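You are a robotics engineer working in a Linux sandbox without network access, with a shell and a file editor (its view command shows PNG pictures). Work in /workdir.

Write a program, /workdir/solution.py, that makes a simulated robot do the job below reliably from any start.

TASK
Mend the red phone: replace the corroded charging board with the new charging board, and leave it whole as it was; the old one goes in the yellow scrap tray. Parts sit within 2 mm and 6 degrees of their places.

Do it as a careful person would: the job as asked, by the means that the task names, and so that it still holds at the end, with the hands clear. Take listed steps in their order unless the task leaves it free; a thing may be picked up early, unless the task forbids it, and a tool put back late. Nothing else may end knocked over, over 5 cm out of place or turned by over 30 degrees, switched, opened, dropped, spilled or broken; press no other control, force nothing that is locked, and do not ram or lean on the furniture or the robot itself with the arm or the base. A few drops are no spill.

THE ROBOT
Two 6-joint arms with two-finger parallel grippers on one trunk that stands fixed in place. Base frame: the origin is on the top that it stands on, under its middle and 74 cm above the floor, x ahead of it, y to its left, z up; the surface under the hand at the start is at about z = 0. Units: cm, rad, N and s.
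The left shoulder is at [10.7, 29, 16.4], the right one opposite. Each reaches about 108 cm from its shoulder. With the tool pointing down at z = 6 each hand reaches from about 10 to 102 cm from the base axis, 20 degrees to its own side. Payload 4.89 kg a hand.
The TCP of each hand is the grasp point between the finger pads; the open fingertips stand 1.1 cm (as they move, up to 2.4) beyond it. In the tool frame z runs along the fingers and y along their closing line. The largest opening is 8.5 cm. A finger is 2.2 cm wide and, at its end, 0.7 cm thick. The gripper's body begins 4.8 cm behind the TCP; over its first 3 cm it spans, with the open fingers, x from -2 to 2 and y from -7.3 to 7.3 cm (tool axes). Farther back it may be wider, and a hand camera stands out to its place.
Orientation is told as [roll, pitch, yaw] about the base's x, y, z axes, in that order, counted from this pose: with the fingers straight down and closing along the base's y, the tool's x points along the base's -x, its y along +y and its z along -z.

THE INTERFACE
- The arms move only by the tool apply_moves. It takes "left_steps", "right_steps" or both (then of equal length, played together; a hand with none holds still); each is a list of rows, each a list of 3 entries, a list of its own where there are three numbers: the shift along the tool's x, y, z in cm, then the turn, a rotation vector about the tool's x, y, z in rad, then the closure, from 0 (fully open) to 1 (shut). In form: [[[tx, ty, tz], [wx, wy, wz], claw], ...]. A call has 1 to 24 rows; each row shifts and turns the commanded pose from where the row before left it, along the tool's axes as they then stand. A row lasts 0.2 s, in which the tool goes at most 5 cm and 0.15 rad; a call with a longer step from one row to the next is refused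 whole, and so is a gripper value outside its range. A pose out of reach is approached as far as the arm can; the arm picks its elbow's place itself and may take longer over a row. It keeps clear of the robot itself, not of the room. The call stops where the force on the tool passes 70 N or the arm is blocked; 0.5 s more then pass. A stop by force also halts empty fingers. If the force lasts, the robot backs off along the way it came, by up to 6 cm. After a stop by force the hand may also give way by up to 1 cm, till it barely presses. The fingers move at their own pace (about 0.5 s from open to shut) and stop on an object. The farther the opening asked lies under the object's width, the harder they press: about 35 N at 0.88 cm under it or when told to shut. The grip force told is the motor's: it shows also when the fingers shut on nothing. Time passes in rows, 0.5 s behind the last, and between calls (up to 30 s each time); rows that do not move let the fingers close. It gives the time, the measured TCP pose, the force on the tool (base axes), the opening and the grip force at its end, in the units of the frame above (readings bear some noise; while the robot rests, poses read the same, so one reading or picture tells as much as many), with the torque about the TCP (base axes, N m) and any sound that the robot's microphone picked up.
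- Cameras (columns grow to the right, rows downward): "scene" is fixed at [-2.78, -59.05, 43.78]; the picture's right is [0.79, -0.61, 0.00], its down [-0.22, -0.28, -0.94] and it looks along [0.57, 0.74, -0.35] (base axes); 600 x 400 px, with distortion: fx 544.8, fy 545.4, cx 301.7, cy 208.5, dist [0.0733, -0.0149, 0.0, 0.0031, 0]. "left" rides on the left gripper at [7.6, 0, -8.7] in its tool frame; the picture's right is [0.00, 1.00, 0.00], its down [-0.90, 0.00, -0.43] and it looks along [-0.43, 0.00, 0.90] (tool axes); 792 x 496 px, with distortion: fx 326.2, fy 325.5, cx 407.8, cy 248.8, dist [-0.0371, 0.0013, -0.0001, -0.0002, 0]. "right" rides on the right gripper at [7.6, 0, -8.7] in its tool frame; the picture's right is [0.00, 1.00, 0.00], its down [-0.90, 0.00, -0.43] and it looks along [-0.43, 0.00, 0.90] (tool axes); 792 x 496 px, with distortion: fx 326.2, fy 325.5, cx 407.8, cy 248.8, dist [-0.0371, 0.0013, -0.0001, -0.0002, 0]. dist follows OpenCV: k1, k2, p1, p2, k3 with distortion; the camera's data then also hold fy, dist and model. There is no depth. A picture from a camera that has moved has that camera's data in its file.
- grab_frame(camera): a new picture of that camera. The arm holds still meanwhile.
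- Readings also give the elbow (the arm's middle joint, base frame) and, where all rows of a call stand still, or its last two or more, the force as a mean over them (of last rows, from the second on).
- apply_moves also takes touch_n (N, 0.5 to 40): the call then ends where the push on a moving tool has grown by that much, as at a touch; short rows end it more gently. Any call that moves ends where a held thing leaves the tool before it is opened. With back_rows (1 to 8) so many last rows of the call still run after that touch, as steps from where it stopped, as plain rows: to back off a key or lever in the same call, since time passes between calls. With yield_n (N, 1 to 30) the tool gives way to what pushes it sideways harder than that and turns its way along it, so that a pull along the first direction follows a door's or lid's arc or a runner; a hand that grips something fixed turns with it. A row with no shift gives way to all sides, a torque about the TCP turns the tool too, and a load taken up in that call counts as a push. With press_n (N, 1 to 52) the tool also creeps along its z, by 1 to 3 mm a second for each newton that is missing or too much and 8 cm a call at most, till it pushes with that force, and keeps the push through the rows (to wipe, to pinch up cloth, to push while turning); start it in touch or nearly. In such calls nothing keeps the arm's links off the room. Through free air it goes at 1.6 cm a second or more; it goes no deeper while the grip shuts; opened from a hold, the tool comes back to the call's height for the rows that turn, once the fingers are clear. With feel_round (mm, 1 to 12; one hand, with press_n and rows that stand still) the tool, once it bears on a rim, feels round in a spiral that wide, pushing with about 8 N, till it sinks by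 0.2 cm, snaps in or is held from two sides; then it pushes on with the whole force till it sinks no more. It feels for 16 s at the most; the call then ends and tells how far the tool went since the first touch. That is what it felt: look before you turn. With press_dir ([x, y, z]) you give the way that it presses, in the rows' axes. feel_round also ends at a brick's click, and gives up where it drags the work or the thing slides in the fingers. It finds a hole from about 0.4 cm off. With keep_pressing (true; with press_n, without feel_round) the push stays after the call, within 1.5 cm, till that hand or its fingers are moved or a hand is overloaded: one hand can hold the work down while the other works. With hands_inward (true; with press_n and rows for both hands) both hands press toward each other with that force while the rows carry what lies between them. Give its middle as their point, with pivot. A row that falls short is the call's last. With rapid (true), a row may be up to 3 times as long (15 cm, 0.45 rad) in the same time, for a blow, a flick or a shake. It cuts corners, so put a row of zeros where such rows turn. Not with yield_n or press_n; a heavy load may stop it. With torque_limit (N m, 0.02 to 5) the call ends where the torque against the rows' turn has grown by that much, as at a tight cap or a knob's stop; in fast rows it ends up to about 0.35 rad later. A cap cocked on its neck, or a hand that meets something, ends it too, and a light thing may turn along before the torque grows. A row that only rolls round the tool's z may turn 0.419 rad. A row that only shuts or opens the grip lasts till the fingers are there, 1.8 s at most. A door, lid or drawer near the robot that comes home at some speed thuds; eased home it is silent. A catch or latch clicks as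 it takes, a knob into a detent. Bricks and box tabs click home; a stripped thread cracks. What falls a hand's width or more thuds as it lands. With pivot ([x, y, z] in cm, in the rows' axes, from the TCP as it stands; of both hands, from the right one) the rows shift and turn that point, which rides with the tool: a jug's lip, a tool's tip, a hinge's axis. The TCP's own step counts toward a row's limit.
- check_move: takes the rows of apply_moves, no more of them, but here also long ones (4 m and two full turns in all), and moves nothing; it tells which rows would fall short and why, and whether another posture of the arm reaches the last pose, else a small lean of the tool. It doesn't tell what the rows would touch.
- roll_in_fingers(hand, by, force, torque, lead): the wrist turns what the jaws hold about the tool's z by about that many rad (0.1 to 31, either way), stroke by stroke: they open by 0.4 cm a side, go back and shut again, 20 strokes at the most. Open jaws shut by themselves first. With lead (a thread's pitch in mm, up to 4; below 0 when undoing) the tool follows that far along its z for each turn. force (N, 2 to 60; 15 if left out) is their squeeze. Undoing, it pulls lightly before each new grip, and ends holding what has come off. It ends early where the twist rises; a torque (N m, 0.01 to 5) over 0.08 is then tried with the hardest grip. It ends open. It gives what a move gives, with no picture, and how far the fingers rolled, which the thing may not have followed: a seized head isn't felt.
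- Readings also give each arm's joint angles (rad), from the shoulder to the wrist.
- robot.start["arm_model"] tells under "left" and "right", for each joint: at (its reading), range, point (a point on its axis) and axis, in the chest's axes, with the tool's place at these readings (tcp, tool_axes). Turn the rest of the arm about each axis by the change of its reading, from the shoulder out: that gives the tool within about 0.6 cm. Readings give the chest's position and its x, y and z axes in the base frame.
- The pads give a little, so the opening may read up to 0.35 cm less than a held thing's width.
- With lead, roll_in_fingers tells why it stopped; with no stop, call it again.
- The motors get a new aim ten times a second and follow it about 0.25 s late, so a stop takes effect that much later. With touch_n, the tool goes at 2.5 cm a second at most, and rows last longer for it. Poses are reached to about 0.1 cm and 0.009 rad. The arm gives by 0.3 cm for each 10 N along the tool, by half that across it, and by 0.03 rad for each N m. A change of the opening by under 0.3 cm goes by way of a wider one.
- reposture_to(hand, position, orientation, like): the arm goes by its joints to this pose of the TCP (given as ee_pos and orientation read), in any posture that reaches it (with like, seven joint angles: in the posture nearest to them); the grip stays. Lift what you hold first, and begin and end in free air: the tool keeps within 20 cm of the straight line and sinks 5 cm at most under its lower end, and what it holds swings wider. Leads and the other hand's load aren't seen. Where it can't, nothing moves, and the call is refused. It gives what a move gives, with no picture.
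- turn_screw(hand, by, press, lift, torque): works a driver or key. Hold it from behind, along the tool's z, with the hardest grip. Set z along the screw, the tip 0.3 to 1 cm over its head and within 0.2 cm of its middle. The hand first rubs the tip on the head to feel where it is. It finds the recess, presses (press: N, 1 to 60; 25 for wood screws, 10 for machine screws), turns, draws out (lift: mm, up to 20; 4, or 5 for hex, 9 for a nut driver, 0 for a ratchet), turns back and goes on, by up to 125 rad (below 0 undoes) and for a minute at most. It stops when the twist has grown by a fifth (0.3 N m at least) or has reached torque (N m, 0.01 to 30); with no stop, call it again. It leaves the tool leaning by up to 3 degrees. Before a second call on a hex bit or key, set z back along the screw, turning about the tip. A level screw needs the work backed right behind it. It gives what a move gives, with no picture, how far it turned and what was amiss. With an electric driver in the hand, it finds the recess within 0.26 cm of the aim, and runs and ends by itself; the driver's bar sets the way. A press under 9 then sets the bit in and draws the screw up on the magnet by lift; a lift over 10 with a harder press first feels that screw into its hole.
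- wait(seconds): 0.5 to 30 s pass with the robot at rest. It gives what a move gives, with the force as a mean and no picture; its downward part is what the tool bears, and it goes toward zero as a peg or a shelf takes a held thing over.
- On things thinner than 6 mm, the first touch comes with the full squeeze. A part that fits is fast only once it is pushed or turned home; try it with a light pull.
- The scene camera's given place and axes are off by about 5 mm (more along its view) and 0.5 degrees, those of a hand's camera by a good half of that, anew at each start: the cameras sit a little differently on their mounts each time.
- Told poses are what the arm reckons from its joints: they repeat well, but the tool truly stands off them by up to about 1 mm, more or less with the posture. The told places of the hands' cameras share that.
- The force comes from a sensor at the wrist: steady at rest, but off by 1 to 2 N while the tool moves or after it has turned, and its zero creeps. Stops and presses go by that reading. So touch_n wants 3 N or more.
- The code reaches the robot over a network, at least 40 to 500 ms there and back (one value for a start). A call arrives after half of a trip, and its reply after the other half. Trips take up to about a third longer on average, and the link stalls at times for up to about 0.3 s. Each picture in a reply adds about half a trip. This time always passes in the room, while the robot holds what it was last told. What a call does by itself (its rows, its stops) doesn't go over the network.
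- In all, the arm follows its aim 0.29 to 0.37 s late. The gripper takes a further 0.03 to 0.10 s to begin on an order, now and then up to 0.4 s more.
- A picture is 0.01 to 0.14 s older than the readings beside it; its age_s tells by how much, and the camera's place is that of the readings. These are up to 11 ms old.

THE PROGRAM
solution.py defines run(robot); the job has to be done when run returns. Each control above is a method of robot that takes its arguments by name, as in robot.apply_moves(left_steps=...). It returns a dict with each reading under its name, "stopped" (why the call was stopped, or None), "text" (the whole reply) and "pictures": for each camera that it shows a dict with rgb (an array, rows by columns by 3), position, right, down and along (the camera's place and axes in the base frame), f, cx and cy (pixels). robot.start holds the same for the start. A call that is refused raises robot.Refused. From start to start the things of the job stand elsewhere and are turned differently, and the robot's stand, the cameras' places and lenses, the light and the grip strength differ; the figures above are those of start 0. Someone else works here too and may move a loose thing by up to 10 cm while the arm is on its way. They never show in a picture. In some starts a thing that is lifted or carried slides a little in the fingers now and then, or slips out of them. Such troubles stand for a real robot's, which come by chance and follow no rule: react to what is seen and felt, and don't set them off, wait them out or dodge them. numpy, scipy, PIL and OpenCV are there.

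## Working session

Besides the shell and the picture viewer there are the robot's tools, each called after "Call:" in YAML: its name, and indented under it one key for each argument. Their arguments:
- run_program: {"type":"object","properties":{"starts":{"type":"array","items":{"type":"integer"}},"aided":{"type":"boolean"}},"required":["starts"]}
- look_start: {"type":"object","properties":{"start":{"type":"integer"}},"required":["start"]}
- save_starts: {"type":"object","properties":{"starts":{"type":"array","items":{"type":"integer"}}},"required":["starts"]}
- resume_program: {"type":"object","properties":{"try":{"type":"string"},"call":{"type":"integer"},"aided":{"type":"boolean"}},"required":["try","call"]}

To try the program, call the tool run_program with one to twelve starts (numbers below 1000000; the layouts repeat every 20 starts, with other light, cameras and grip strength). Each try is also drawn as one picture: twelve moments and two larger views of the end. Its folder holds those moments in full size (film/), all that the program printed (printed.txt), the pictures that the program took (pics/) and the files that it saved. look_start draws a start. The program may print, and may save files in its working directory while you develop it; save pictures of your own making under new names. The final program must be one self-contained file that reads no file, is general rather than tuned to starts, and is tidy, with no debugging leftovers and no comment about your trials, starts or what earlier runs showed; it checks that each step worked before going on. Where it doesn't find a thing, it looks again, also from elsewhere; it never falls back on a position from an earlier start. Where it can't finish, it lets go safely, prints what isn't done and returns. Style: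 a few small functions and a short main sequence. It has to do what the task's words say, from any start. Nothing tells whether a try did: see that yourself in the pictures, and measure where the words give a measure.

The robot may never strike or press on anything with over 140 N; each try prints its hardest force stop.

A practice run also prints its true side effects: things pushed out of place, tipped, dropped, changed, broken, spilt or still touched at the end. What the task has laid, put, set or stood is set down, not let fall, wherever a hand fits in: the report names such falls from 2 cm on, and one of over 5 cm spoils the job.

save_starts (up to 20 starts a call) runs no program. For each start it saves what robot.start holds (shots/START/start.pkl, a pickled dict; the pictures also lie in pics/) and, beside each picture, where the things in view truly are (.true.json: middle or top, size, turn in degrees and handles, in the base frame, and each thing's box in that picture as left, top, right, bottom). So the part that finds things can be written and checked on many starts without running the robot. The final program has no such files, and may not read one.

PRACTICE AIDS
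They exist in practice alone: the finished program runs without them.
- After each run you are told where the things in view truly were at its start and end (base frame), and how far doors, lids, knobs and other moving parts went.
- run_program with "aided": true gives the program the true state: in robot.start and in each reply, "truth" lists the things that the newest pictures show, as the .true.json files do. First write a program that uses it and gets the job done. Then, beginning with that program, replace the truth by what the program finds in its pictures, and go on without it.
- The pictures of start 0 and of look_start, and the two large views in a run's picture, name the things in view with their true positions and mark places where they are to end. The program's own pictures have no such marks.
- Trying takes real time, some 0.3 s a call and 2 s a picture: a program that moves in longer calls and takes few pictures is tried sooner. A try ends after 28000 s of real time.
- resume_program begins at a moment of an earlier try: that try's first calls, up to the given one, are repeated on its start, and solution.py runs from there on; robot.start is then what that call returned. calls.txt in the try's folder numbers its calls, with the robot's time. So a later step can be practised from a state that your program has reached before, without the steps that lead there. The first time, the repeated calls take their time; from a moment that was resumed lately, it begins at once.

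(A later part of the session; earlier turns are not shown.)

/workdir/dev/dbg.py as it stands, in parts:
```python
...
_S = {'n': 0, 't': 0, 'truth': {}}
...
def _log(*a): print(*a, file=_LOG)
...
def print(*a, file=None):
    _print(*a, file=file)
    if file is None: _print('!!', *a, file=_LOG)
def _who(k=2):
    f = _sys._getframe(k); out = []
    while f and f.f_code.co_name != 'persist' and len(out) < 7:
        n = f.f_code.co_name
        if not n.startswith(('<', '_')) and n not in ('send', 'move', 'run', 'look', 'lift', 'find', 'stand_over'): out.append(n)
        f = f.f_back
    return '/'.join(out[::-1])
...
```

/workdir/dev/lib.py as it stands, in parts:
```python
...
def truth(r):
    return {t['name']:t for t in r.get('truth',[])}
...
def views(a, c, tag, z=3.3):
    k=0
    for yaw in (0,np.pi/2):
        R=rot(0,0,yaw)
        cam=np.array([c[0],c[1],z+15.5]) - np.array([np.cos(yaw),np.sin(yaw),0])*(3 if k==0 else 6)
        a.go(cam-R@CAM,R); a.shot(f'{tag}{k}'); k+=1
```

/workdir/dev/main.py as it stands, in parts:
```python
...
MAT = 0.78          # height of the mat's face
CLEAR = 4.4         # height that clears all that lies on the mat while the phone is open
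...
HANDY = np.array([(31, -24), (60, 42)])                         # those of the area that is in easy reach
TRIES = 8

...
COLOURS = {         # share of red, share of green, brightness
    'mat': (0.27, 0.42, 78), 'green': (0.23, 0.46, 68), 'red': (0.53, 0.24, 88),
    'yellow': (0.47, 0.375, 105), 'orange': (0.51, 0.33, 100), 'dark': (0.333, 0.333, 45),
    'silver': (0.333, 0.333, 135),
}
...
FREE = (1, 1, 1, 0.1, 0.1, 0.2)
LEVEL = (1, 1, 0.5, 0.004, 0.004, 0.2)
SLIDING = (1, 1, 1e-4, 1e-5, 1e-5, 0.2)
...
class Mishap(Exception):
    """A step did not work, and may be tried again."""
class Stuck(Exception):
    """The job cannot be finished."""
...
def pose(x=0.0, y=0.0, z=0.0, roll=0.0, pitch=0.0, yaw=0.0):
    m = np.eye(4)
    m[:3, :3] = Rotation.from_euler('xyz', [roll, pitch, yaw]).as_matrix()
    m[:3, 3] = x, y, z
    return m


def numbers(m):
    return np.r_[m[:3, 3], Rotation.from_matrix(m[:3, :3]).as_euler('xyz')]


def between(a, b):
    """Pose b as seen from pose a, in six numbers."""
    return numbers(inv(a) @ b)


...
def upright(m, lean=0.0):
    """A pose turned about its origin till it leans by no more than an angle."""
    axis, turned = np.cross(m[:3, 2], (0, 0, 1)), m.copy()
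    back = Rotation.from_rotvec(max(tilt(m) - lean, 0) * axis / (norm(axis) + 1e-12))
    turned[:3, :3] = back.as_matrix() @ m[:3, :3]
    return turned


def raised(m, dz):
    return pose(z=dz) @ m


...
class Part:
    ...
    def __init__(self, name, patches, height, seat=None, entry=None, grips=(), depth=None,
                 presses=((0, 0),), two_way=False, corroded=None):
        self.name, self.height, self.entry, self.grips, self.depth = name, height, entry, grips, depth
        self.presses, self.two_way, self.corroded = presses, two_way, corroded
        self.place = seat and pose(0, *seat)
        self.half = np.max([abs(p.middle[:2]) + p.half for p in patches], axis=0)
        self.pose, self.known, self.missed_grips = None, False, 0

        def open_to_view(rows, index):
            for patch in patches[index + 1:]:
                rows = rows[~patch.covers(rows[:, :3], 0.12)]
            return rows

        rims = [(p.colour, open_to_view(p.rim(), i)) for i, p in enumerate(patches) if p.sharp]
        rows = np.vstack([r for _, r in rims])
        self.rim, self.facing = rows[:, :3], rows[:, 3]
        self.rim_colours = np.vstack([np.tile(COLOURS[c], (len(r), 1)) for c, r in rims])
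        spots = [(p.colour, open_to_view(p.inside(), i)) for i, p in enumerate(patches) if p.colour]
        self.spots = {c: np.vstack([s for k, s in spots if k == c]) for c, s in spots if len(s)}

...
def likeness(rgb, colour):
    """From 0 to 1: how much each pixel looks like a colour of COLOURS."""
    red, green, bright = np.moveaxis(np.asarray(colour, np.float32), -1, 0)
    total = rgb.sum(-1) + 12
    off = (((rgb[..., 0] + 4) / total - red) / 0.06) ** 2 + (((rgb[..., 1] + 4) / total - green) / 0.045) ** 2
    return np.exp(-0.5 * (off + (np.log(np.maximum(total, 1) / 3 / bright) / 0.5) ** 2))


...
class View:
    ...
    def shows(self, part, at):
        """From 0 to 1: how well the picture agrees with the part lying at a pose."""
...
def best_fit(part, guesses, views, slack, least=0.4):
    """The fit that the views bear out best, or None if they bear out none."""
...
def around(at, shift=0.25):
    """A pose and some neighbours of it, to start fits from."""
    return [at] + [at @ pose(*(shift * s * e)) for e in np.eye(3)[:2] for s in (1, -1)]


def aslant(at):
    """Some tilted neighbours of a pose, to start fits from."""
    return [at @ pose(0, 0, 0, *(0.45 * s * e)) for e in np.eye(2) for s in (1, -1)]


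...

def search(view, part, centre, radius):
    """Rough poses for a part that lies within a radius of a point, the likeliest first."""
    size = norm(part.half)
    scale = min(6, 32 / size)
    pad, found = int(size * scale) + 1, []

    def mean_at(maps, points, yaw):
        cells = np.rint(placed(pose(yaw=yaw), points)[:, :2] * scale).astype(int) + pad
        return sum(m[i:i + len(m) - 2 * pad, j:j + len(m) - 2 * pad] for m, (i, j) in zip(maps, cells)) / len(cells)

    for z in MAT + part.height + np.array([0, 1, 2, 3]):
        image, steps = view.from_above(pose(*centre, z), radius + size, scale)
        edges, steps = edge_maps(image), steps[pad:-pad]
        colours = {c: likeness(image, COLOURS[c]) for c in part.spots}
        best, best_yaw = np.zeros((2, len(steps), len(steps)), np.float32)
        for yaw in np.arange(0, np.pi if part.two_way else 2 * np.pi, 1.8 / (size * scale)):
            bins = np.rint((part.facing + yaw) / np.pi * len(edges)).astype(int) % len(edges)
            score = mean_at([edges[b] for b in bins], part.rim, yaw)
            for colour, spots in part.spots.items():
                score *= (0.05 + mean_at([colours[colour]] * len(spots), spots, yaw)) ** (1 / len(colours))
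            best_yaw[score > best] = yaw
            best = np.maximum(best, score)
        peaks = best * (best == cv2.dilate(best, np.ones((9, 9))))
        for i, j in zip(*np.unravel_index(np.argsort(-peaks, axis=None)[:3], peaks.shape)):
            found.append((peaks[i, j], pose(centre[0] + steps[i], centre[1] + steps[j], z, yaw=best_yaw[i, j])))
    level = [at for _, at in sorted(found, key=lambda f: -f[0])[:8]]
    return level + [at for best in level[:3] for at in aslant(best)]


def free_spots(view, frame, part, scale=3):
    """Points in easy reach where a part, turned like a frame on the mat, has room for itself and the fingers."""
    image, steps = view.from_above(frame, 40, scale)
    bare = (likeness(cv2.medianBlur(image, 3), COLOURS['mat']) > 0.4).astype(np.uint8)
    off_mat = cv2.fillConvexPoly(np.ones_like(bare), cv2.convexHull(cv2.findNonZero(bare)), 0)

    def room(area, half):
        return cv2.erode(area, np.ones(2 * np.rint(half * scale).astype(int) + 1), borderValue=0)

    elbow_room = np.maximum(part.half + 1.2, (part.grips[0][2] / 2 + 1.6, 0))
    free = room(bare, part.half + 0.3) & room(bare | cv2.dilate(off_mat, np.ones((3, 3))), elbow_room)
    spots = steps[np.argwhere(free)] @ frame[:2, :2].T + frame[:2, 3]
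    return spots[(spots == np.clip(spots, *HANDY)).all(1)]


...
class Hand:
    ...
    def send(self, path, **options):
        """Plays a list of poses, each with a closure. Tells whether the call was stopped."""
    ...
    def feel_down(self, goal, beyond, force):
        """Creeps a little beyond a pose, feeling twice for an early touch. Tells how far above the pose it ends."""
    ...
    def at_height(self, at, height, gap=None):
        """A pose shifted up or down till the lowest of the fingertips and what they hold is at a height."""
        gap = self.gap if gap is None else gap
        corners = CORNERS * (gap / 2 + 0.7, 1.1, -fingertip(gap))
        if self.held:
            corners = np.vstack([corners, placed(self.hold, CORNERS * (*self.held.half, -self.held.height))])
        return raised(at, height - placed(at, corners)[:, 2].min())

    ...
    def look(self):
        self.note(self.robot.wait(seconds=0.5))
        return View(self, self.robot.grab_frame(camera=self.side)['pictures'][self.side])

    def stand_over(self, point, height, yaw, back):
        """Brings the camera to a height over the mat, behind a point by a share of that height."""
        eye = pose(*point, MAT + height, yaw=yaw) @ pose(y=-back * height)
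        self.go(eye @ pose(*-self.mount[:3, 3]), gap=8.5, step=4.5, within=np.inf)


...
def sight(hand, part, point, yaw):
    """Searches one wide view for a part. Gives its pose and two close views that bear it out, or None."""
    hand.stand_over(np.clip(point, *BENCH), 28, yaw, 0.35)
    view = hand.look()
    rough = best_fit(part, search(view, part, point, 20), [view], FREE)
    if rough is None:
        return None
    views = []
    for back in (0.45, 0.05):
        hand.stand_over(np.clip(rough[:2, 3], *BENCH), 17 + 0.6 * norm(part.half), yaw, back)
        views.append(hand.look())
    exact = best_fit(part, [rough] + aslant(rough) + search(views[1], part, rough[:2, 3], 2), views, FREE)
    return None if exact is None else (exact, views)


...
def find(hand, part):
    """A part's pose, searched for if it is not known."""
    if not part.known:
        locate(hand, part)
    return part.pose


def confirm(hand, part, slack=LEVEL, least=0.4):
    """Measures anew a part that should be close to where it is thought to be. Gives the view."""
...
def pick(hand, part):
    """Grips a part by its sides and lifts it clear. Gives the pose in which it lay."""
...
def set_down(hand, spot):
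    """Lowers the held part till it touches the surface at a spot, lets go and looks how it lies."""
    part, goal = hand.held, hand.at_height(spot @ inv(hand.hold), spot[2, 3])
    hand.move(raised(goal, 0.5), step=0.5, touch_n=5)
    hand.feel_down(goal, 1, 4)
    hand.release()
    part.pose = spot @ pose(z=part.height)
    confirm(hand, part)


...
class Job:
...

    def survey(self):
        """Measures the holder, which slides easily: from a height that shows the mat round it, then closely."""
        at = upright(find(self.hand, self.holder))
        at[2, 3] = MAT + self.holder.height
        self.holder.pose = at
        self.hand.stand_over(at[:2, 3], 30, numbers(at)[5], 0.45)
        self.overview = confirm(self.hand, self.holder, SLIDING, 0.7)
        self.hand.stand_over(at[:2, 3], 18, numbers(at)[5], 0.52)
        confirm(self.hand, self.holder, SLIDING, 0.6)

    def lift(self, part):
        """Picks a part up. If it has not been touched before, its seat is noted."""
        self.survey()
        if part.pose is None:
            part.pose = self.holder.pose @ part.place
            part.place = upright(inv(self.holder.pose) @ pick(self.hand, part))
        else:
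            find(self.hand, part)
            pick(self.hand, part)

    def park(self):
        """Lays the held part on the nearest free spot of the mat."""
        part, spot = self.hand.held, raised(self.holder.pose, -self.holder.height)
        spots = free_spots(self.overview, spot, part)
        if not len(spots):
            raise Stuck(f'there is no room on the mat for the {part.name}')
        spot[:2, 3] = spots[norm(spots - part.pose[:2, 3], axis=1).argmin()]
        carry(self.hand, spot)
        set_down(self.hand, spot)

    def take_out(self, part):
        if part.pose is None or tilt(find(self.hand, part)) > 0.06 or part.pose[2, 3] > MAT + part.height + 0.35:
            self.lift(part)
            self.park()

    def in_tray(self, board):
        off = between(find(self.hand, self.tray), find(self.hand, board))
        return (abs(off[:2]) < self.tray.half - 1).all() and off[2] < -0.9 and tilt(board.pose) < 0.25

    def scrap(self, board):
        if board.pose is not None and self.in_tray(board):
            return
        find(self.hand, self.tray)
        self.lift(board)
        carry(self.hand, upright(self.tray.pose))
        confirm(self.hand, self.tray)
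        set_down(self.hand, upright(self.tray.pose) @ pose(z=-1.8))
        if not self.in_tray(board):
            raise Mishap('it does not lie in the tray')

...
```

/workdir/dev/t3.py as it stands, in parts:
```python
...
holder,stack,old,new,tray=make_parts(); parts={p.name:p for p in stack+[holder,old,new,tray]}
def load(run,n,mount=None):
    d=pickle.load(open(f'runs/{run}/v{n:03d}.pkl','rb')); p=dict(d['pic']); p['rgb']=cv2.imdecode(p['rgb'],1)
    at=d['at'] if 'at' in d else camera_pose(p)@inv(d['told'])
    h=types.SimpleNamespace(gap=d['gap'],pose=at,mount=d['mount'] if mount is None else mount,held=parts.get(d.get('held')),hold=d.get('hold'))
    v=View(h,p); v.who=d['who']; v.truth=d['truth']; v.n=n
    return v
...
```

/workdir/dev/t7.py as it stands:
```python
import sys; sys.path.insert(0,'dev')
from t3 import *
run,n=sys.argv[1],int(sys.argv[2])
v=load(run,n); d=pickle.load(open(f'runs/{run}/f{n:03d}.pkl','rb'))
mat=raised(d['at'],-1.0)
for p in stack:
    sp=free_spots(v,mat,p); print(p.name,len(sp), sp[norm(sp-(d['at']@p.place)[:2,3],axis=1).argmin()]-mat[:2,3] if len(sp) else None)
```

View /workdir/dev/o.png

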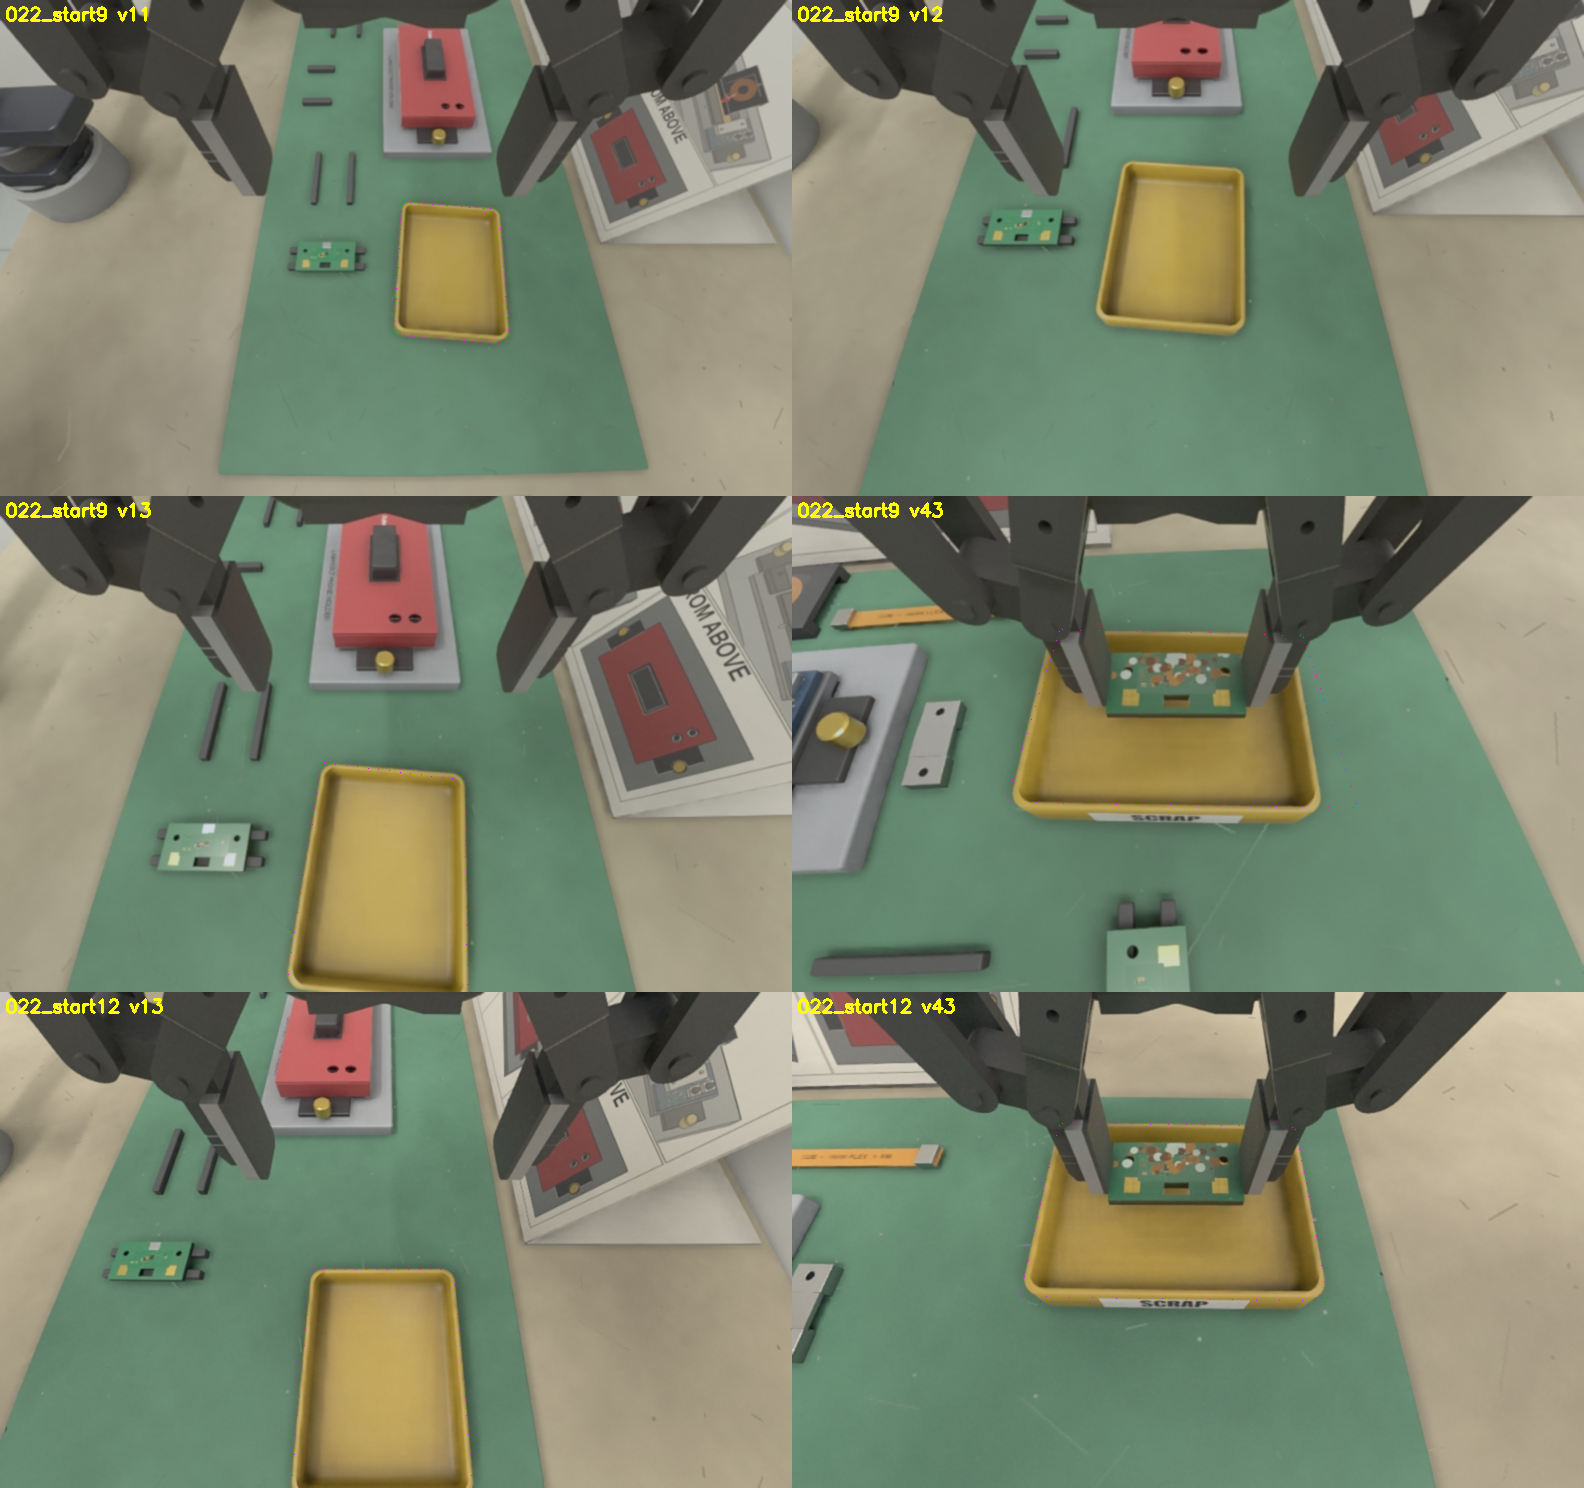

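```bash
cd /workdir; python3 - <<'EOF'
s=open('dev/main.py').read()
def rep(a,b):
    global s
    assert s.count(a)==1,(a,s.count(a)); s=s.replace(a,b)
rep('''def aslant(at):
    """Some tilted neighbours of a pose, to start fits from."""
    return [at @ pose(0, 0, 0, *(0.45 * s * e)) for e in np.eye(2) for s in (1, -1)]
''','''def aslant(part, at):
    """Some tilted neighbours of a pose, to start fits from; none for a thing that is never lifted."""
    return [at @ pose(0, 0, 0, *(0.45 * s * e)) for e in np.eye(2) for s in (1, -1) if part.grips]
''')
rep("for at in aslant(best)]","for at in aslant(part, best)]")
rep("""    view = hand.look()
    rough = best_fit(part, search(view, part, point, 20), [view], FREE)""","""    view, slack = hand.look(), FREE if part.grips else LEVEL
    rough = best_fit(part, search(view, part, point, 20), [view], slack)""")
rep("(0.45, 0.05)","(0.55, 0.15)")
rep("[rough] + aslant(rough) + search(views[1], part, rough[:2, 3], 2), views, FREE)","[rough] + aslant(part, rough) + search(views[1], part, rough[:2, 3], 2), views, slack)")
open('dev/main.py','w').write(s)
EOF
cat > dev/t11.py <<'EOF'
import sys; sys.path.insert(0,'dev')
from t3 import *
rng=np.random.default_rng(0)
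for run in '022_start9 022_start12 022_start10 022_start11 021_start0 021_start8'.split():
    vs=[load(run,n) for n in (11,12,13)]
    r=best_fit(tray,search(vs[0],tray,np.array(vs[0].truth['yellow scrap tray']['centre'][:2])+3,20),vs[:1],LEVEL)
    e=best_fit(tray,[r]+search(vs[2],tray,r[:2,3],2),vs[1:],LEVEL)
    v=load(run,43); g=best_fit(tray,around(e),[v],LEVEL,0)
    bad=[]
    for k in range(60):
        d=rng.uniform(1.5,10); a=rng.uniform(0,6.28) if k%2 else np.pi/2*(k//2)
        f=best_fit(tray,around(e@pose(d*np.cos(a),d*np.sin(a))),[v],LEVEL,0)
        if norm(between(e,f)[:2])>1: bad.append((round(float(v.shows(tray,f)),2),between(e,f)[:3].round(1).tolist()))
    print(run,numbers(r),numbers(e),numbers(g)[:3],round(v.shows(tray,g),2),sorted(bad)[::-1][:3])
EOF
python3 dev/t11.py
```

```text
022_start9 [ 38.621 -11.154   3.228   0.001  -0.002   1.485] [ 38.749 -10.825   2.862   0.      0.001   1.487] [ 38.721 -10.812   2.916] 0.52 [(0.39, [0.0, 1.3, 0.0]), (0.33, [2.6, 0.0, 0.1]), (0.3, [5.2, -0.4, -0.4])]
022_start12 [ 38.841 -16.48    2.895  -0.001   0.001   1.569] [ 38.815 -16.501   2.866  -0.     -0.002   1.573] [ 38.794 -16.478   2.892] 0.53 [(0.38, [0.0, -2.0, 0.0]), (0.38, [0.0, -2.0, 0.0]), (0.37, [1.4, 0.2, 0.2])]
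022_start10 [ 38.775 -11.493   2.894  -0.001   0.001   1.57 ] [ 38.827 -11.492   2.853   0.     -0.001   1.571] [ 38.785 -11.528   2.858] 0.58 [(0.45, [-2.4, 0.1, 0.1]), (0.45, [-2.4, 0.1, 0.1]), (0.45, [-3.0, -0.9, -0.9])]
022_start11 [ 34.22  -14.421   2.905  -0.     -0.001   1.322] [ 34.317 -14.069   2.848   0.      0.002   1.322] [ 34.301 -14.128   2.881] 0.58 [(0.38, [-0.0, 1.5, 0.0]), (0.35, [3.0, 0.1, 0.1]), (0.35, [2.6, -0.0, 0.1])]
021_start0 [41.897 -6.553  3.276  0.001 -0.002  1.396] [42.181 -5.82   2.845  0.002 -0.001  1.403] [42.277 -5.872  2.845] 0.62 [(0.44, [2.8, -0.8, -0.8]), (0.43, [1.5, 0.4, 0.5]), (0.34, [-2.2, -0.1, -0.0])]
021_start8 [ 24.    -12.792   2.916   0.     -0.001   2.995] [ 24.037 -12.788   2.867  -0.     -0.001   2.995] [ 24.063 -12.738   2.887] 0.53 [(0.61, [-1.4, -0.4, -0.3]), (0.4, [-1.8, 0.5, 0.5]), (0.31, [2.2, 0.1, 0.1])]
```

```bash
cd /workdir; python3 - <<'EOF'
s=open('dev/main.py').read()
def rep(a,b):
    global s
    assert s.count(a)==1,(a,s.count(a)); s=s.replace(a,b)
rep("""    hand.feel_down(goal, 1, 4)
""","""    if hand.feel_down(goal, 1, 4) > 0.8:
        raise Mishap('something lies where it was to go')
""")
rep('''        """Lays the held part on the nearest free spot of the mat."""''','''        """Lays the held part on a free spot of the mat nearby, other than the one it is over."""''')
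rep("""        spot[:2, 3] = spots[norm(spots - part.pose[:2, 3], axis=1).argmin()]
""","""        ways = norm(spots - part.pose[:2, 3], axis=1)
        spot[:2, 3] = spots[np.where(ways > 6, ways, np.inf).argmin()]
""")
rep("""        confirm(self.hand, self.tray)
""","""        confirm(self.hand, self.tray)
        self.tray.known = False
""")
open('dev/main.py','w').write(s)
EOF
cat > dev/drop.py <<'EOF'

# ================= practice only: deliberate drops
_P = 0.6
_carry = carry
_dropped = set()
def carry(hand, target):
    if 'rng' not in _S: _S['rng'] = np.random.default_rng(int(hand.robot.start['pictures']['right']['rgb'].sum()) % 100003)
    rng = _S['rng']; key = (_who().split('/')[0], hand.held.name)
    if key not in _dropped and key[0] != 'park':
        _dropped.add(key)
        if rng.random() < _P:
            a, b = numbers(hand.aim), numbers(hand.at_height(target @ inv(hand.hold), CLEAR)); d = b - a
            d[5] = (d[5] + np.pi) % (2 * np.pi) - np.pi
            n = int(max(norm(d[:3]) / 3, abs(d[5]) / 0.13)) + 1; f = rng.random(); k = int(f * n)
            path = [(pose(*(a + d * f * (i + 1) / (k + 1))), hand.claw) for i in range(k + 1)]
            w = hand.width; hand.held.pose = path[-1][0] @ hand.hold; part, hand.held = hand.held, None
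            hand.send(path[:-1] + [(path[-1][0], 1 - (w + 0.8) / 8.5)])
            hand.send([(hand.aim, 1 - (w + 0.8) / 8.5)])
            _log('!! DROP', key, round(f, 2), numbers(part.pose))
            raise Mishap('dropped on purpose')
    return _carry(hand, target)
EOF
cat dev/main.py dev/dbg.py dev/drop.py > solution.py
```

```text
(no output)
```

Call:
run_program:
  starts: [3,14,7]
  aided: true

```text
start 3: the program ran to its end; ended at 244 s after 186 calls; force stops 0; side effects: none; picture: runs/023_start3/film.png
truly, at the start (base frame, cm): new charging board middle [27.8, -9.5, 1.7], turned -90.0 degrees; red back shell middle [38.8, 13.5, 3.9], turned -90.0 degrees; fix scrap top [43.8, -16.5, 1.2], turned -90.0 degrees; yellow scrap tray middle [43.8, -16.5, 1.9], turned -90.0 degrees; phone repair leaflet middle [64.6, 10.5, 13.3], turned -91.0 degrees; clamped phone middle [38.8, 13.5, 2.3], turned -90.0 degrees; green repair board middle [36.8, 13.5, 0.8], turned -90.0 degrees
truly, at the end (base frame, cm): new charging board middle [27.8, -9.5, 1.7], turned -90.0 degrees; brown flex strip middle [38.8, 13.8, 3.3], turned -90.0 degrees; black speaker module middle [38.8, 19.6, 3.6], turned -90.0 degrees; silver connector cover middle [38.8, 8.8, 3.6], turned -90.0 degrees; grey charging coil middle [38.8, 13.9, 3.3], turned -90.0 degrees; red back shell middle [41.3, 21.9, 4.5], turned -88.0 degrees; fix scrap top [43.8, -16.5, 1.2], turned -90.0 degrees; phone repair leaflet middle [64.6, 10.5, 13.3], turned -91.0 degrees; clamped phone middle [38.8, 13.5, 2.3], turned -90.0 degrees; green repair board middle [36.8, 13.5, 0.8], turned -90.0 degrees; yellow scrap tray middle [43.8, -16.5, 1.9], turned -90.0 degrees
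back shell: dropped on purpose
back shell: the phone holder is not where it was expected
back shell: the phone holder is not where it was expected
back shell: the phone holder is not where it was expected
back shell: the phone holder is not where it was expected
back shell: the phone holder is not where it was expected
back shell: the phone holder is not where it was expected
back shell: the phone holder is not where it was expected
Stopped: the back shell gave trouble 8 times. Not done:
  take out (back shell)
  take out (coil)
  take out (connector cover)
  take out (speaker)
  take out (flex strip)
  scrap (corroded board)
  put in (new board)
  put in (flex strip)
  put in (speaker)
  put in (connector cover)
  put in (coil)
  put in (back shell)
  check tray (corroded board)
END t 243.6

start 14: the program ran to its end; ended at 351 s after 266 calls; force stops 0; side effects: none; picture: runs/023_start14/film.png
truly, at the start (base frame, cm): new charging board middle [22.8, -9.5, 1.7], turned -90.0 degrees; red back shell middle [33.8, 13.5, 3.9], turned -90.0 degrees; fix scrap top [38.8, -16.5, 1.2], turned -90.0 degrees; phone repair leaflet middle [59.0, 13.5, 13.3], turned -90.0 degrees; yellow scrap tray middle [38.8, -16.5, 1.9], turned -90.0 degrees; clamped phone middle [33.8, 13.5, 2.3], turned -90.0 degrees; green repair board middle [31.8, 13.5, 0.8], turned -90.0 degrees
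truly, at the end (base frame, cm): new charging board middle [22.8, -9.5, 1.7], turned -90.0 degrees; brown flex strip middle [39.0, 7.5, 2.4], turned -90.0 degrees; black speaker module middle [31.5, 29.2, 1.1], turned -90.0 degrees; silver connector cover middle [33.8, 0.5, 1.1], turned -90.0 degrees; grey charging coil middle [44.4, 13.7, 1.3], turned -90.0 degrees; red back shell middle [40.2, 34.9, 2.3], turned -89.0 degrees; corroded charging board middle [33.8, 19.6, 3.0], turned -90.0 degrees; fix scrap top [38.8, -16.5, 1.2], turned -90.0 degrees; clamped phone middle [33.8, 13.5, 2.3], turned -90.0 degrees; green repair board middle [31.8, 13.5, 0.8], turned -90.0 degrees; phone repair leaflet middle [59.0, 13.5, 13.3], turned -90.0 degrees; yellow scrap tray middle [38.8, -16.5, 1.9], turned -90.0 degrees
speaker: dropped on purpose
flex strip: dropped on purpose
flex strip: the phone holder is not where it was expected
flex strip: the phone holder is not where it was expected
flex strip: the phone holder is not where it was expected
flex strip: the phone holder is not where it was expected
flex strip: the phone holder is not where it was expected
flex strip: the phone holder is not where it was expected
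flex strip: the phone holder is not where it was expected
Stopped: the flex strip gave trouble 8 times. Not done:
  take out (flex strip)
  scrap (corroded board)
  put in (new board)
  put in (flex strip)
  put in (speaker)
  put in (connector cover)
  put in (coil)
  put in (back shell)
  check tray (corroded board)
END t 350.6

start 7: the program ran to its end; ended at 131 s after 88 calls; force stops 0; side effects: none; picture: runs/023_start7/film.png
truly, at the start (base frame, cm): new charging board middle [27.8, -4.5, 1.7], turned -90.0 degrees; red back shell middle [38.8, 18.5, 3.9], turned -90.0 degrees; fix scrap top [43.8, -11.5, 1.2], turned -90.0 degrees; yellow scrap tray middle [43.8, -11.5, 1.9], turned -90.0 degrees; phone repair leaflet middle [64.6, 23.0, 13.3], turned -90.0 degrees; clamped phone middle [38.8, 18.5, 2.3], turned -90.0 degrees; green repair board middle [36.8, 18.5, 0.8], turned -90.0 degrees
truly, at the end (base frame, cm): new charging board middle [27.8, -4.5, 1.7], turned -90.0 degrees; silver connector cover middle [38.8, 13.8, 3.6], turned -90.0 degrees; grey charging coil middle [38.8, 18.9, 3.3], turned -90.0 degrees; red back shell middle [38.8, 22.2, 4.4], turned -90.0 degrees; fix scrap top [43.8, -11.5, 1.2], turned -90.0 degrees; clamped phone middle [38.8, 18.5, 2.3], turned -90.0 degrees; green repair board middle [36.8, 18.5, 0.8], turned -90.0 degrees; phone repair leaflet middle [64.6, 23.0, 13.3], turned -90.0 degrees; yellow scrap tray middle [43.8, -11.5, 1.9], turned -90.0 degrees
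back shell: dropped on purpose
Stopped: there is no room on the mat for the back shell. Not done:
  take out (back shell)
  take out (coil)
  take out (connector cover)
  take out (speaker)
  take out (flex strip)
  scrap (corroded board)
  put in (new board)
  put in (flex strip)
  put in (speaker)
  put in (connector cover)
  put in (coil)
  put in (back shell)
  check tray (corroded board)
END t 130.9
```

```bash
cd /workdir; for r in 023_start3 023_start14 023_start7; do grep -E "FIT|!!" runs/$r/log.txt | sed -n '/DROP/,$p' | grep -v "^!!  " | head -24 | cut -c1-200; echo; done
```

```text
!! DROP ('take_out', 'back shell') 0.51 [42.022 24.42   6.061  0.001 -0.002  0.002]
!! back shell: dropped on purpose
 FIT v18 back shell take_out/locate/sight [41.317 21.836  4.827 -0.104  0.213  0.005] [0.8] hand [ -0.532  -0.226 -15.483  -0.104] TRUE [41.3, 21.9, 4.5] -88.0 14 0.5s
 FIT v20 back shell take_out/locate/sight [41.342 21.873  4.653 -0.098  0.207  0.006] [0.78, 0.83] hand [  0.193  -4.056 -10.037  -0.098] TRUE [41.3, 21.9, 4.5] -88.0 14 0.9s
 FIT v21 phone holder take_out/survey/confirm NONE TRUE [38.8, 13.5, 2.3] -90.0 0 0.1s
!! back shell: the phone holder is not where it was expected
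 FIT v22 phone holder take_out/survey/locate/sight [58.969  6.363  3.333  0.    -0.001  3.115] [0.68] hand [ 20.337  -4.749 -16.927   0.   ] TRUE [38.8, 13.5, 2.3] -90.0 0 0.2s
 FIT v24 phone holder take_out/survey/locate/sight [60.71   8.195  0.395 -0.001  0.001 -0.026] [0.44, 0.69] hand [ 14.837  -1.889 -16.335  -0.001] TRUE [38.8, 13.5, 2.3] -90.0 0 0.3s
 FIT v25 phone holder take_out/survey/confirm NONE TRUE [38.8, 13.5, 2.3] -90.0 0 0.1s
!! back shell: the phone holder is not where it was expected
 FIT v26 phone holder take_out/survey/locate/sight [59.151  6.383  5.326  0.     0.     3.115] [0.42] hand [ 13.311   0.56  -14.944   0.   ] TRUE [38.8, 13.5, 2.3] -90.0 0 0.2s
 FIT v28 phone holder take_out/survey/locate/sight [60.632  7.445  0.583 -0.001  0.001 -0.026] [0.46, 0.69] hand [ 14.842  -2.718 -16.077  -0.001] TRUE [38.8, 13.5, 2.3] -90.0 0 0.3s
 FIT v29 phone holder take_out/survey/confirm NONE TRUE [38.8, 13.5, 2.3] -90.0 0 0.1s
!! back shell: the phone holder is not where it was expected
 FIT v30 phone holder take_out/survey/locate/sight NONE TRUE [38.8, 13.5, 2.3] -90.0 0 0.2s
 FIT v31 phone holder take_out/survey/locate/sight [57.503  5.341  5.278 -0.     0.001  3.111] [0.78] hand [  2.335  13.856 -14.97    0.005] TRUE [38.8, 13.5, 2.3] -90.0 0 0.1s
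 FIT v33 phone holder take_out/survey/locate/sight NONE TRUE [38.8, 13.5, 2.3] -90.0 0 0.3s
 FIT v34 phone holder take_out/survey/locate/sight [59.302  6.539  2.831  0.     0.001 -0.027] [0.74] hand [ 19.946  -5.441 -17.35    0.002] TRUE [38.8, 13.5, 2.3] -90.0 0 0.2s
 FIT v36 phone holder take_out/survey/locate/sight [60.703  8.848  0.44  -0.001  0.001 -0.026] [0.51, 0.58] hand [ 14.893  -1.412 -16.203   0.001] TRUE [38.8, 13.5, 2.3] -90.0 0 0.3s
 FIT v37 phone holder take_out/survey/confirm NONE TRUE [38.8, 13.5, 2.3] -90.0 0 0.1s
!! back shell: the phone holder is not where it was expected
 FIT v38 phone holder take_out/survey/locate/sight [64.648  9.328  4.552  0.     0.     1.545] [0.48] hand [ 18.771   2.921 -15.772   0.002] TRUE [38.8, 13.5, 2.3] -90.0 0 0.2s
 FIT v40 phone holder take_out/survey/locate/sight NONE TRUE [38.8, 13.5, 2.3] -90.0 0 0.3s
 FIT v41 phone holder take_out/survey/locate/sight [57.733 14.479  5.328  0.     0.003  3.114] [0.72] hand [ -5.349  14.141 -14.903   0.004] TRUE [38.8, 13.5, 2.3] -90.0 0 0.2s

!! DROP ('take_out', 'speaker') 0.14 [33.423 20.919  5.105  0.001  0.001 -0.001]
!! speaker: dropped on purpose
 FIT v33 speaker take_out/locate/sight [33.753 19.607  3.934 -0.002 -0.006 -0.   ] [0.72] hand [  0.451   0.716 -16.077  -0.002] TRUE [33.8, 19.6, 3.7] -90.0 0 0.4s
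 FIT v35 speaker take_out/locate/sight [33.752 19.579  4.007  0.014 -0.011  0.   ] [0.74, 0.76] hand [ 0.117 -4.961 -6.963  0.014] TRUE [33.8, 19.6, 3.7] -90.0 0 1.3s
 FIT v36 phone holder take_out/survey/confirm [33.753 13.51   1.78   0.     0.    -0.   ] [0.91] hand [  0.154   5.67  -20.25   -0.   ] TRUE [33.8, 13.5, 2.3] -90.0 0 0.1s
 FIT v37 phone holder take_out/survey/confirm [33.767 13.516  1.78   0.     0.    -0.   ] [0.84] hand [ 0.11   1.566 -8.31  -0.   ] TRUE [33.8, 13.5, 2.3] -90.0 0 0.1s
 FIT v38 speaker take_out/pick/confirm [33.75  19.624  3.947  0.    -0.     0.001] [0.77] hand [ 0.004  0.094 -3.103  0.   ] TRUE [33.8, 19.6, 3.7] -90.0 0 0.1s
 FIT v39 speaker take_out/pick/confirm [33.761 19.614  3.958  0.001 -0.     0.001] [0.66] hand [-0.022 -0.036 -1.402  0.001] TRUE [33.8, 19.6, 3.7] -90.0 0 0.1s
 FIT v40 speaker take_out/park/set_down/confirm [31.492 29.205  1.355 -0.001  0.     0.001] [0.72] hand [-0.011 -0.015 -6.335 -0.001] TRUE [31.5, 29.2, 1.1] -90.0 0 0.1s
 FIT v41 phone holder take_out/survey/confirm [33.788 13.507  1.78   0.    -0.     0.001] [0.91] hand [  0.219   5.607 -20.26    0.   ] TRUE [33.8, 13.5, 2.3] -90.0 0 0.1s
 FIT v42 phone holder take_out/survey/confirm [33.772 13.495  1.78   0.    -0.    -0.   ] [0.83] hand [ 0.186  1.485 -8.23  -0.   ] TRUE [33.8, 13.5, 2.3] -90.0 0 0.1s
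 FIT v43 flex strip take_out/pick/confirm [33.776 13.784  3.66  -0.     0.     0.   ] [0.94] hand [ 0.015 -4.899 -3.609  0.002] TRUE [33.8, 13.8, 3.3] -90.0 0 0.1s
 FIT v44 flex strip take_out/pick/confirm [33.75  13.797  3.628  0.     0.     0.   ] [0.96] hand [ 0.069 -4.818 -2.152  0.002] TRUE [33.8, 13.8, 3.3] -90.0 0 0.1s
!! DROP ('take_out', 'flex strip') 0.91 [41.619  4.468  5.201  0.     0.     0.   ]
!! flex strip: dropped on purpose
 FIT v45 flex strip take_out/locate/sight [39.061  7.356  3.116 -0.028  0.019 -0.   ] [0.95] hand [ -2.332   4.815 -16.909  -0.031] TRUE [39.0, 7.5, 2.4] -90.0 0 0.3s
 FIT v47 flex strip take_out/locate/sight [39.031  7.555  2.643  0.008  0.021 -0.004] [0.93, 0.93] hand [ 0.18  -4.594 -9.599  0.004] TRUE [39.0, 7.5, 2.4] -90.0 0 1.0s
 FIT v48 phone holder take_out/survey/confirm NONE TRUE [33.8, 13.5, 2.3] -90.0 0 0.1s
!! flex strip: the phone holder is not where it was expected
 FIT v49 phone holder take_out/survey/locate/sight [33.733 13.54   1.849  0.    -0.     0.001] [0.71] hand [  0.193   1.948 -18.169  -0.004] TRUE [33.8, 13.5, 2.3] -90.0 0 0.2s
 FIT v51 phone holder take_out/survey/locate/sight [33.736 13.514  1.833  0.001  0.     0.   ] [0.72, 0.71] hand [  0.156  -4.214 -14.56   -0.003] TRUE [33.8, 13.5, 2.3] -90.0 0 0.4s
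 FIT v52 phone holder take_out/survey/confirm NONE TRUE [33.8, 13.5, 2.3] -90.0 0 0.1s
!! flex strip: the phone holder is not where it was expected
 FIT v53 phone holder take_out/survey/locate/sight [33.724 13.492  1.849  0.     0.     0.001] [0.71] hand [  0.204   1.948 -18.107  -0.003] TRUE [33.8, 13.5, 2.3] -90.0 0 0.2s

!! DROP ('take_out', 'back shell') 0.26 [38.856 24.125  6.067 -0.     0.004 -0.002]
!! back shell: dropped on purpose
 FIT v18 back shell take_out/locate/sight [38.825 22.098  4.54  -0.118 -0.008 -0.004] [0.78] hand [ -0.482  -0.124 -15.428  -0.12 ] TRUE [38.8, 22.1, 4.4] -90.0 7 0.4s
 FIT v20 back shell take_out/locate/sight [38.831 22.114  4.533 -0.12  -0.001 -0.005] [0.8, 0.84] hand [-0.371 -4.517 -9.781 -0.121] TRUE [38.8, 22.1, 4.4] -90.0 7 1.1s
 FIT v21 phone holder take_out/survey/confirm [38.831 18.419  1.78   0.     0.    -0.001] [0.74] hand [ -0.491   5.467 -20.219  -0.002] TRUE [38.8, 18.5, 2.3] -90.0 0 0.1s
 FIT v22 phone holder take_out/survey/confirm [38.859 18.475  1.78   0.    -0.    -0.002] [0.68] hand [-0.438  1.497 -8.201 -0.002] TRUE [38.8, 18.5, 2.3] -90.0 0 0.1s
 FIT v23 back shell take_out/pick/confirm [38.838 22.129  4.537 -0.12  -0.002 -0.005] [0.73] hand [ 0.003 -0.187 -3.712  0.   ] TRUE [38.8, 22.1, 4.4] -90.0 7 0.1s
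 FIT v24 back shell take_out/pick/confirm [38.836 22.107  4.514 -0.119 -0.003 -0.005] [0.72] hand [-0.003 -0.33  -2.554  0.001] TRUE [38.8, 22.1, 4.4] -90.0 7 0.1s
!! Stopped: there is no room on the mat for the back shell. Not done:
!! END t 130.9
```

```bash
cd /workdir; python3 - <<'EOF'
s=open('dev/main.py').read()
def rep(a,b):
    global s
    assert s.count(a)==1,(a,s.count(a)); s=s.replace(a,b)
rep("TRIES = 8","TRIES = 12")
rep("        self.pose, self.known, self.missed_grips = None, False, 0\n","        self.pose, self.known, self.parking, self.missed_grips = None, False, None, 0\n")
rep('''def search(view, part, centre, radius):
    """Rough poses for a part that lies within a radius of a point, the likeliest first."""
''','''def mat_masks(image):
    """Where a picture shows bare mat, and the mat's whole area with what lies on it."""
    bare = (likeness(cv2.medianBlur(image, 3), COLOURS['mat']) > 0.4).astype(np.uint8)
    bare = cv2.morphologyEx(bare, cv2.MORPH_OPEN, np.ones((3, 3)))
    area = np.zeros_like(bare)
    return bare, cv2.fillConvexPoly(area, cv2.convexHull(cv2.findNonZero(bare)), 1) if bare.any() else area


def search(view, part, centre, radius):
    """Rough poses for a part on or by the mat, within a radius of a point, the likeliest first."""
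''')
rep('''        peaks = best * (best == cv2.dilate(best, np.ones((9, 9))))
''','''        by_mat = cv2.dilate(mat_masks(image)[1], np.ones((int(6 * scale),) * 2))[pad:-pad, pad:-pad]
        peaks = best * (best == cv2.dilate(best, np.ones((9, 9)))) * by_mat
''')
rep("sorted(found, key=lambda f: -f[0])[:8]]","sorted(found, key=lambda f: -f[0])[:8] if score > 0]")
rep("level = [at for _, at in","level = [at for score, at in")
rep('''    bare = (likeness(cv2.medianBlur(image, 3), COLOURS['mat']) > 0.4).astype(np.uint8)
    off_mat = cv2.fillConvexPoly(np.ones_like(bare), cv2.convexHull(cv2.findNonZero(bare)), 0)

    def room(area, half):
        return cv2.erode(area, np.ones(2 * np.rint(half * scale).astype(int) + 1), borderValue=0)
''','''    bare, area = mat_masks(image)

    def room(mask, half):
        return cv2.erode(mask, np.ones(2 * np.rint(half * scale).astype(int) + 1), borderValue=0)
''')
rep("cv2.dilate(off_mat, np.ones((3, 3)))","cv2.dilate(1 - area, np.ones((3, 3)))")
i=s.index("    def survey(self):"); j=s.index("    def take_out(self")
s=s[:i]+'''    def survey(self):
        """Measures the holder, which slides easily: from a height that shows the mat round it, then closely.

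        Less of it need be in sight after a search, since a fallen part may lie across it.
        """
        least = 0.7 if self.holder.known else 0.35
        at = upright(find(self.hand, self.holder))
        at[2, 3] = MAT + self.holder.height
        self.holder.pose = at
        self.hand.stand_over(at[:2, 3], 30, numbers(at)[5], 0.45)
        self.overview = confirm(self.hand, self.holder, SLIDING, least)
        self.hand.stand_over(at[:2, 3], 18, numbers(at)[5], 0.52)
        confirm(self.hand, self.holder, SLIDING, least - 0.1)

    def choose_parking(self, part):
        """Notes for a part a free spot of the mat nearby, other than the one it is over."""
        spot = raised(self.holder.pose, -self.holder.height)
        spots = free_spots(self.overview, spot, part)
        if not len(spots):
            raise Stuck(f'there is no room on the mat for the {part.name}')
        ways = norm(spots - part.pose[:2, 3], axis=1)
        spot[:2, 3] = spots[np.where(ways > 6, ways, np.inf).argmin()]
        part.parking = spot

    def lift(self, part):
        """Picks a part up. If it has not been touched before, its seat is noted."""
        self.survey()
        seated = part.pose is None
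        part.pose = self.holder.pose @ part.place if seated else find(self.hand, part)
        if part.parking is None:
            self.choose_parking(part)
        lay = pick(self.hand, part)
        if seated:
            part.place = upright(inv(self.holder.pose) @ lay)

    def park(self):
        """Lays the held part on its spot of the mat; on another if it has just met something there."""
        part = self.hand.held
        if norm(between(part.parking, part.pose)[:2]) < 1:
            self.choose_parking(part)
        carry(self.hand, part.parking)
        set_down(self.hand, part.parking)

'''+s[j:]
open('dev/main.py','w').write(s)
EOF
cat > dev/t12.py <<'EOF'
import sys; sys.path.insert(0,'dev')
from t3 import *
# re-run every recorded wide search
for run in sys.argv[1:]:
  for f in sorted(glob.glob(f'runs/{run}/f*.pkl')):
    d=pickle.load(open(f,'rb'))
    if 'sight' not in d['who']: continue
    p=parts[d['part']]; vs=[load(run,n) for n in d['views']]; slack=FREE if p.grips else LEVEL
    if len(vs)==1:
        c=(vs[0].at@vs[0].hand.mount@pose(0,0,0))[:2,3]+0.35*28*vs[0].at[:2,1]
        rough=at=best_fit(p,search(vs[0],p,c,20),vs,slack)
    elif rough is not None:
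        g=search(vs[1],p,rough[:2,3],2); at=best_fit(p,[rough]+aslant(p,rough)+g,vs,slack)
    else: continue
    print(run,d['views'],p.name,*(numbers(x) if x is not None else None for x in (d['at'],at)),at is not None and round(vs[-1].shows(p,at),2))
EOF
python3 dev/t12.py 023_start3 023_start7 | head -30; python3 dev/t7.py 022_start10 14
```

```text
023_start3 [1] back shell [38.673 13.249  4.241 -0.001  0.005 -0.002] [38.682 13.272  4.194  0.001  0.002 -0.002] 0.8
023_start3 [2, 3] back shell [38.68  13.322  4.198  0.004 -0.01  -0.004] [38.68  13.322  4.198  0.004 -0.01  -0.004] 0.81
023_start3 [8] new board [27.82  -9.55   2.021 -0.012 -0.003 -0.003] [27.807 -9.518  1.946 -0.009  0.004 -0.001] 0.78
023_start3 [9, 10] new board [27.807 -9.454  1.816 -0.006  0.003  0.002] [27.807 -9.455  1.819 -0.006  0.003  0.001] 0.8
023_start3 [11] scrap tray [ 43.705 -16.461   2.873  -0.      0.      1.572] [ 43.707 -16.461   2.87   -0.      0.      1.572] 0.79
023_start3 [12, 13] scrap tray [ 43.8   -16.46    2.882  -0.      0.      1.571] [ 43.8   -16.46    2.881  -0.      0.      1.571] 0.8
023_start3 [18] back shell [41.317 21.836  4.827 -0.104  0.213  0.005] [41.309 21.839  4.792 -0.1    0.2    0.007] 0.8
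023_start3 [19, 20] back shell [41.342 21.873  4.653 -0.098  0.207  0.006] [41.342 21.873  4.654 -0.098  0.209  0.006] 0.83
023_start3 [22] phone holder [58.969  6.363  3.333  0.    -0.001  3.115] [38.77  13.528  1.85   0.001  0.    -0.001] 0.63
023_start3 [23, 24] phone holder [60.71   8.195  0.395 -0.001  0.001 -0.026] [38.81  13.54   1.904  0.002  0.001 -0.001] 0.56
023_start3 [26] phone holder [59.151  6.383  5.326  0.     0.     3.115] [38.795 13.547  1.895 -0.001 -0.     3.14 ] 0.57
023_start3 [27, 28] phone holder [60.632  7.445  0.583 -0.001  0.001 -0.026] [38.807 13.538  1.893  0.003  0.001 -0.001] 0.55
023_start3 [30] phone holder None [38.798 13.575  1.916 -0.001  0.    -3.14 ] 0.58
023_start3 [31] phone holder [57.503  5.341  5.278 -0.     0.001  3.111] [38.83  13.533  1.856  0.001  0.     0.   ] 0.63
023_start3 [32, 33] phone holder None None False
023_start3 [34] phone holder [59.302  6.539  2.831  0.     0.001 -0.027] [38.76  13.516  1.858  0.001  0.    -0.001] 0.63
023_start3 [35, 36] phone holder [60.703  8.848  0.44  -0.001  0.001 -0.026] [38.813 13.532  1.914  0.003  0.001 -0.   ] 0.56
023_start3 [38] phone holder [64.648  9.328  4.552  0.     0.     1.545] [38.795 13.533  1.911 -0.001 -0.    -3.141] 0.57
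023_start3 [39, 40] phone holder None [38.803 13.525  1.93  -0.002 -0.    -3.141] 0.56
023_start3 [41] phone holder [57.733 14.479  5.328  0.     0.003  3.114] [38.821 13.533  1.848  0.001  0.     0.001] 0.63
023_start3 [42, 43] phone holder None None False
023_start3 [44] phone holder [59.315  6.616  2.827 -0.     0.     3.115] [38.759 13.554  1.853  0.001  0.     0.002] 0.63
023_start3 [45, 46] phone holder [60.669  7.378  0.458 -0.001  0.001 -0.024] [38.794 13.528  1.917  0.002  0.     0.001] 0.56
023_start3 [48] phone holder None [38.792 13.507  1.932 -0.001 -0.     3.141] 0.57
023_start3 [49] phone holder [57.479  5.321  5.278 -0.     0.001  3.112] [38.816 13.513  1.851  0.001  0.     0.001] 0.63
023_start3 [50, 51] phone holder None None False
023_start3 [52] phone holder [59.557 14.277  2.696 -0.     0.    -0.028] [38.737 13.538  1.823  0.001  0.    -0.   ] 0.63
023_start3 [53, 54] phone holder [60.82  12.826  0.423 -0.001  0.001 -0.026] [38.806 13.523  1.9    0.002  0.     0.001] 0.47
023_start3 [56] phone holder [58.264 14.376  2.172  0.     0.     0.005] [38.808 13.483  1.901  0.001 -0.     0.   ] 0.58
023_start3 [57, 58] phone holder [60.845 15.926  0.601  0.001  0.001 -0.026] [38.832 13.462  1.921 -0.002  0.     3.139] 0.48
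back shell 142 [ 6.028 21.326]
coil 857 [10.667  0.319]
connector cover 2098 [ -0.017 -13.   ]
speaker 1554 [ 0.02  15.667]
flex strip 1399 [8.667 0.322]
```

```bash
cd /workdir; cat dev/main.py dev/dbg.py dev/drop.py > solution.py
```

```text
(no output)
```

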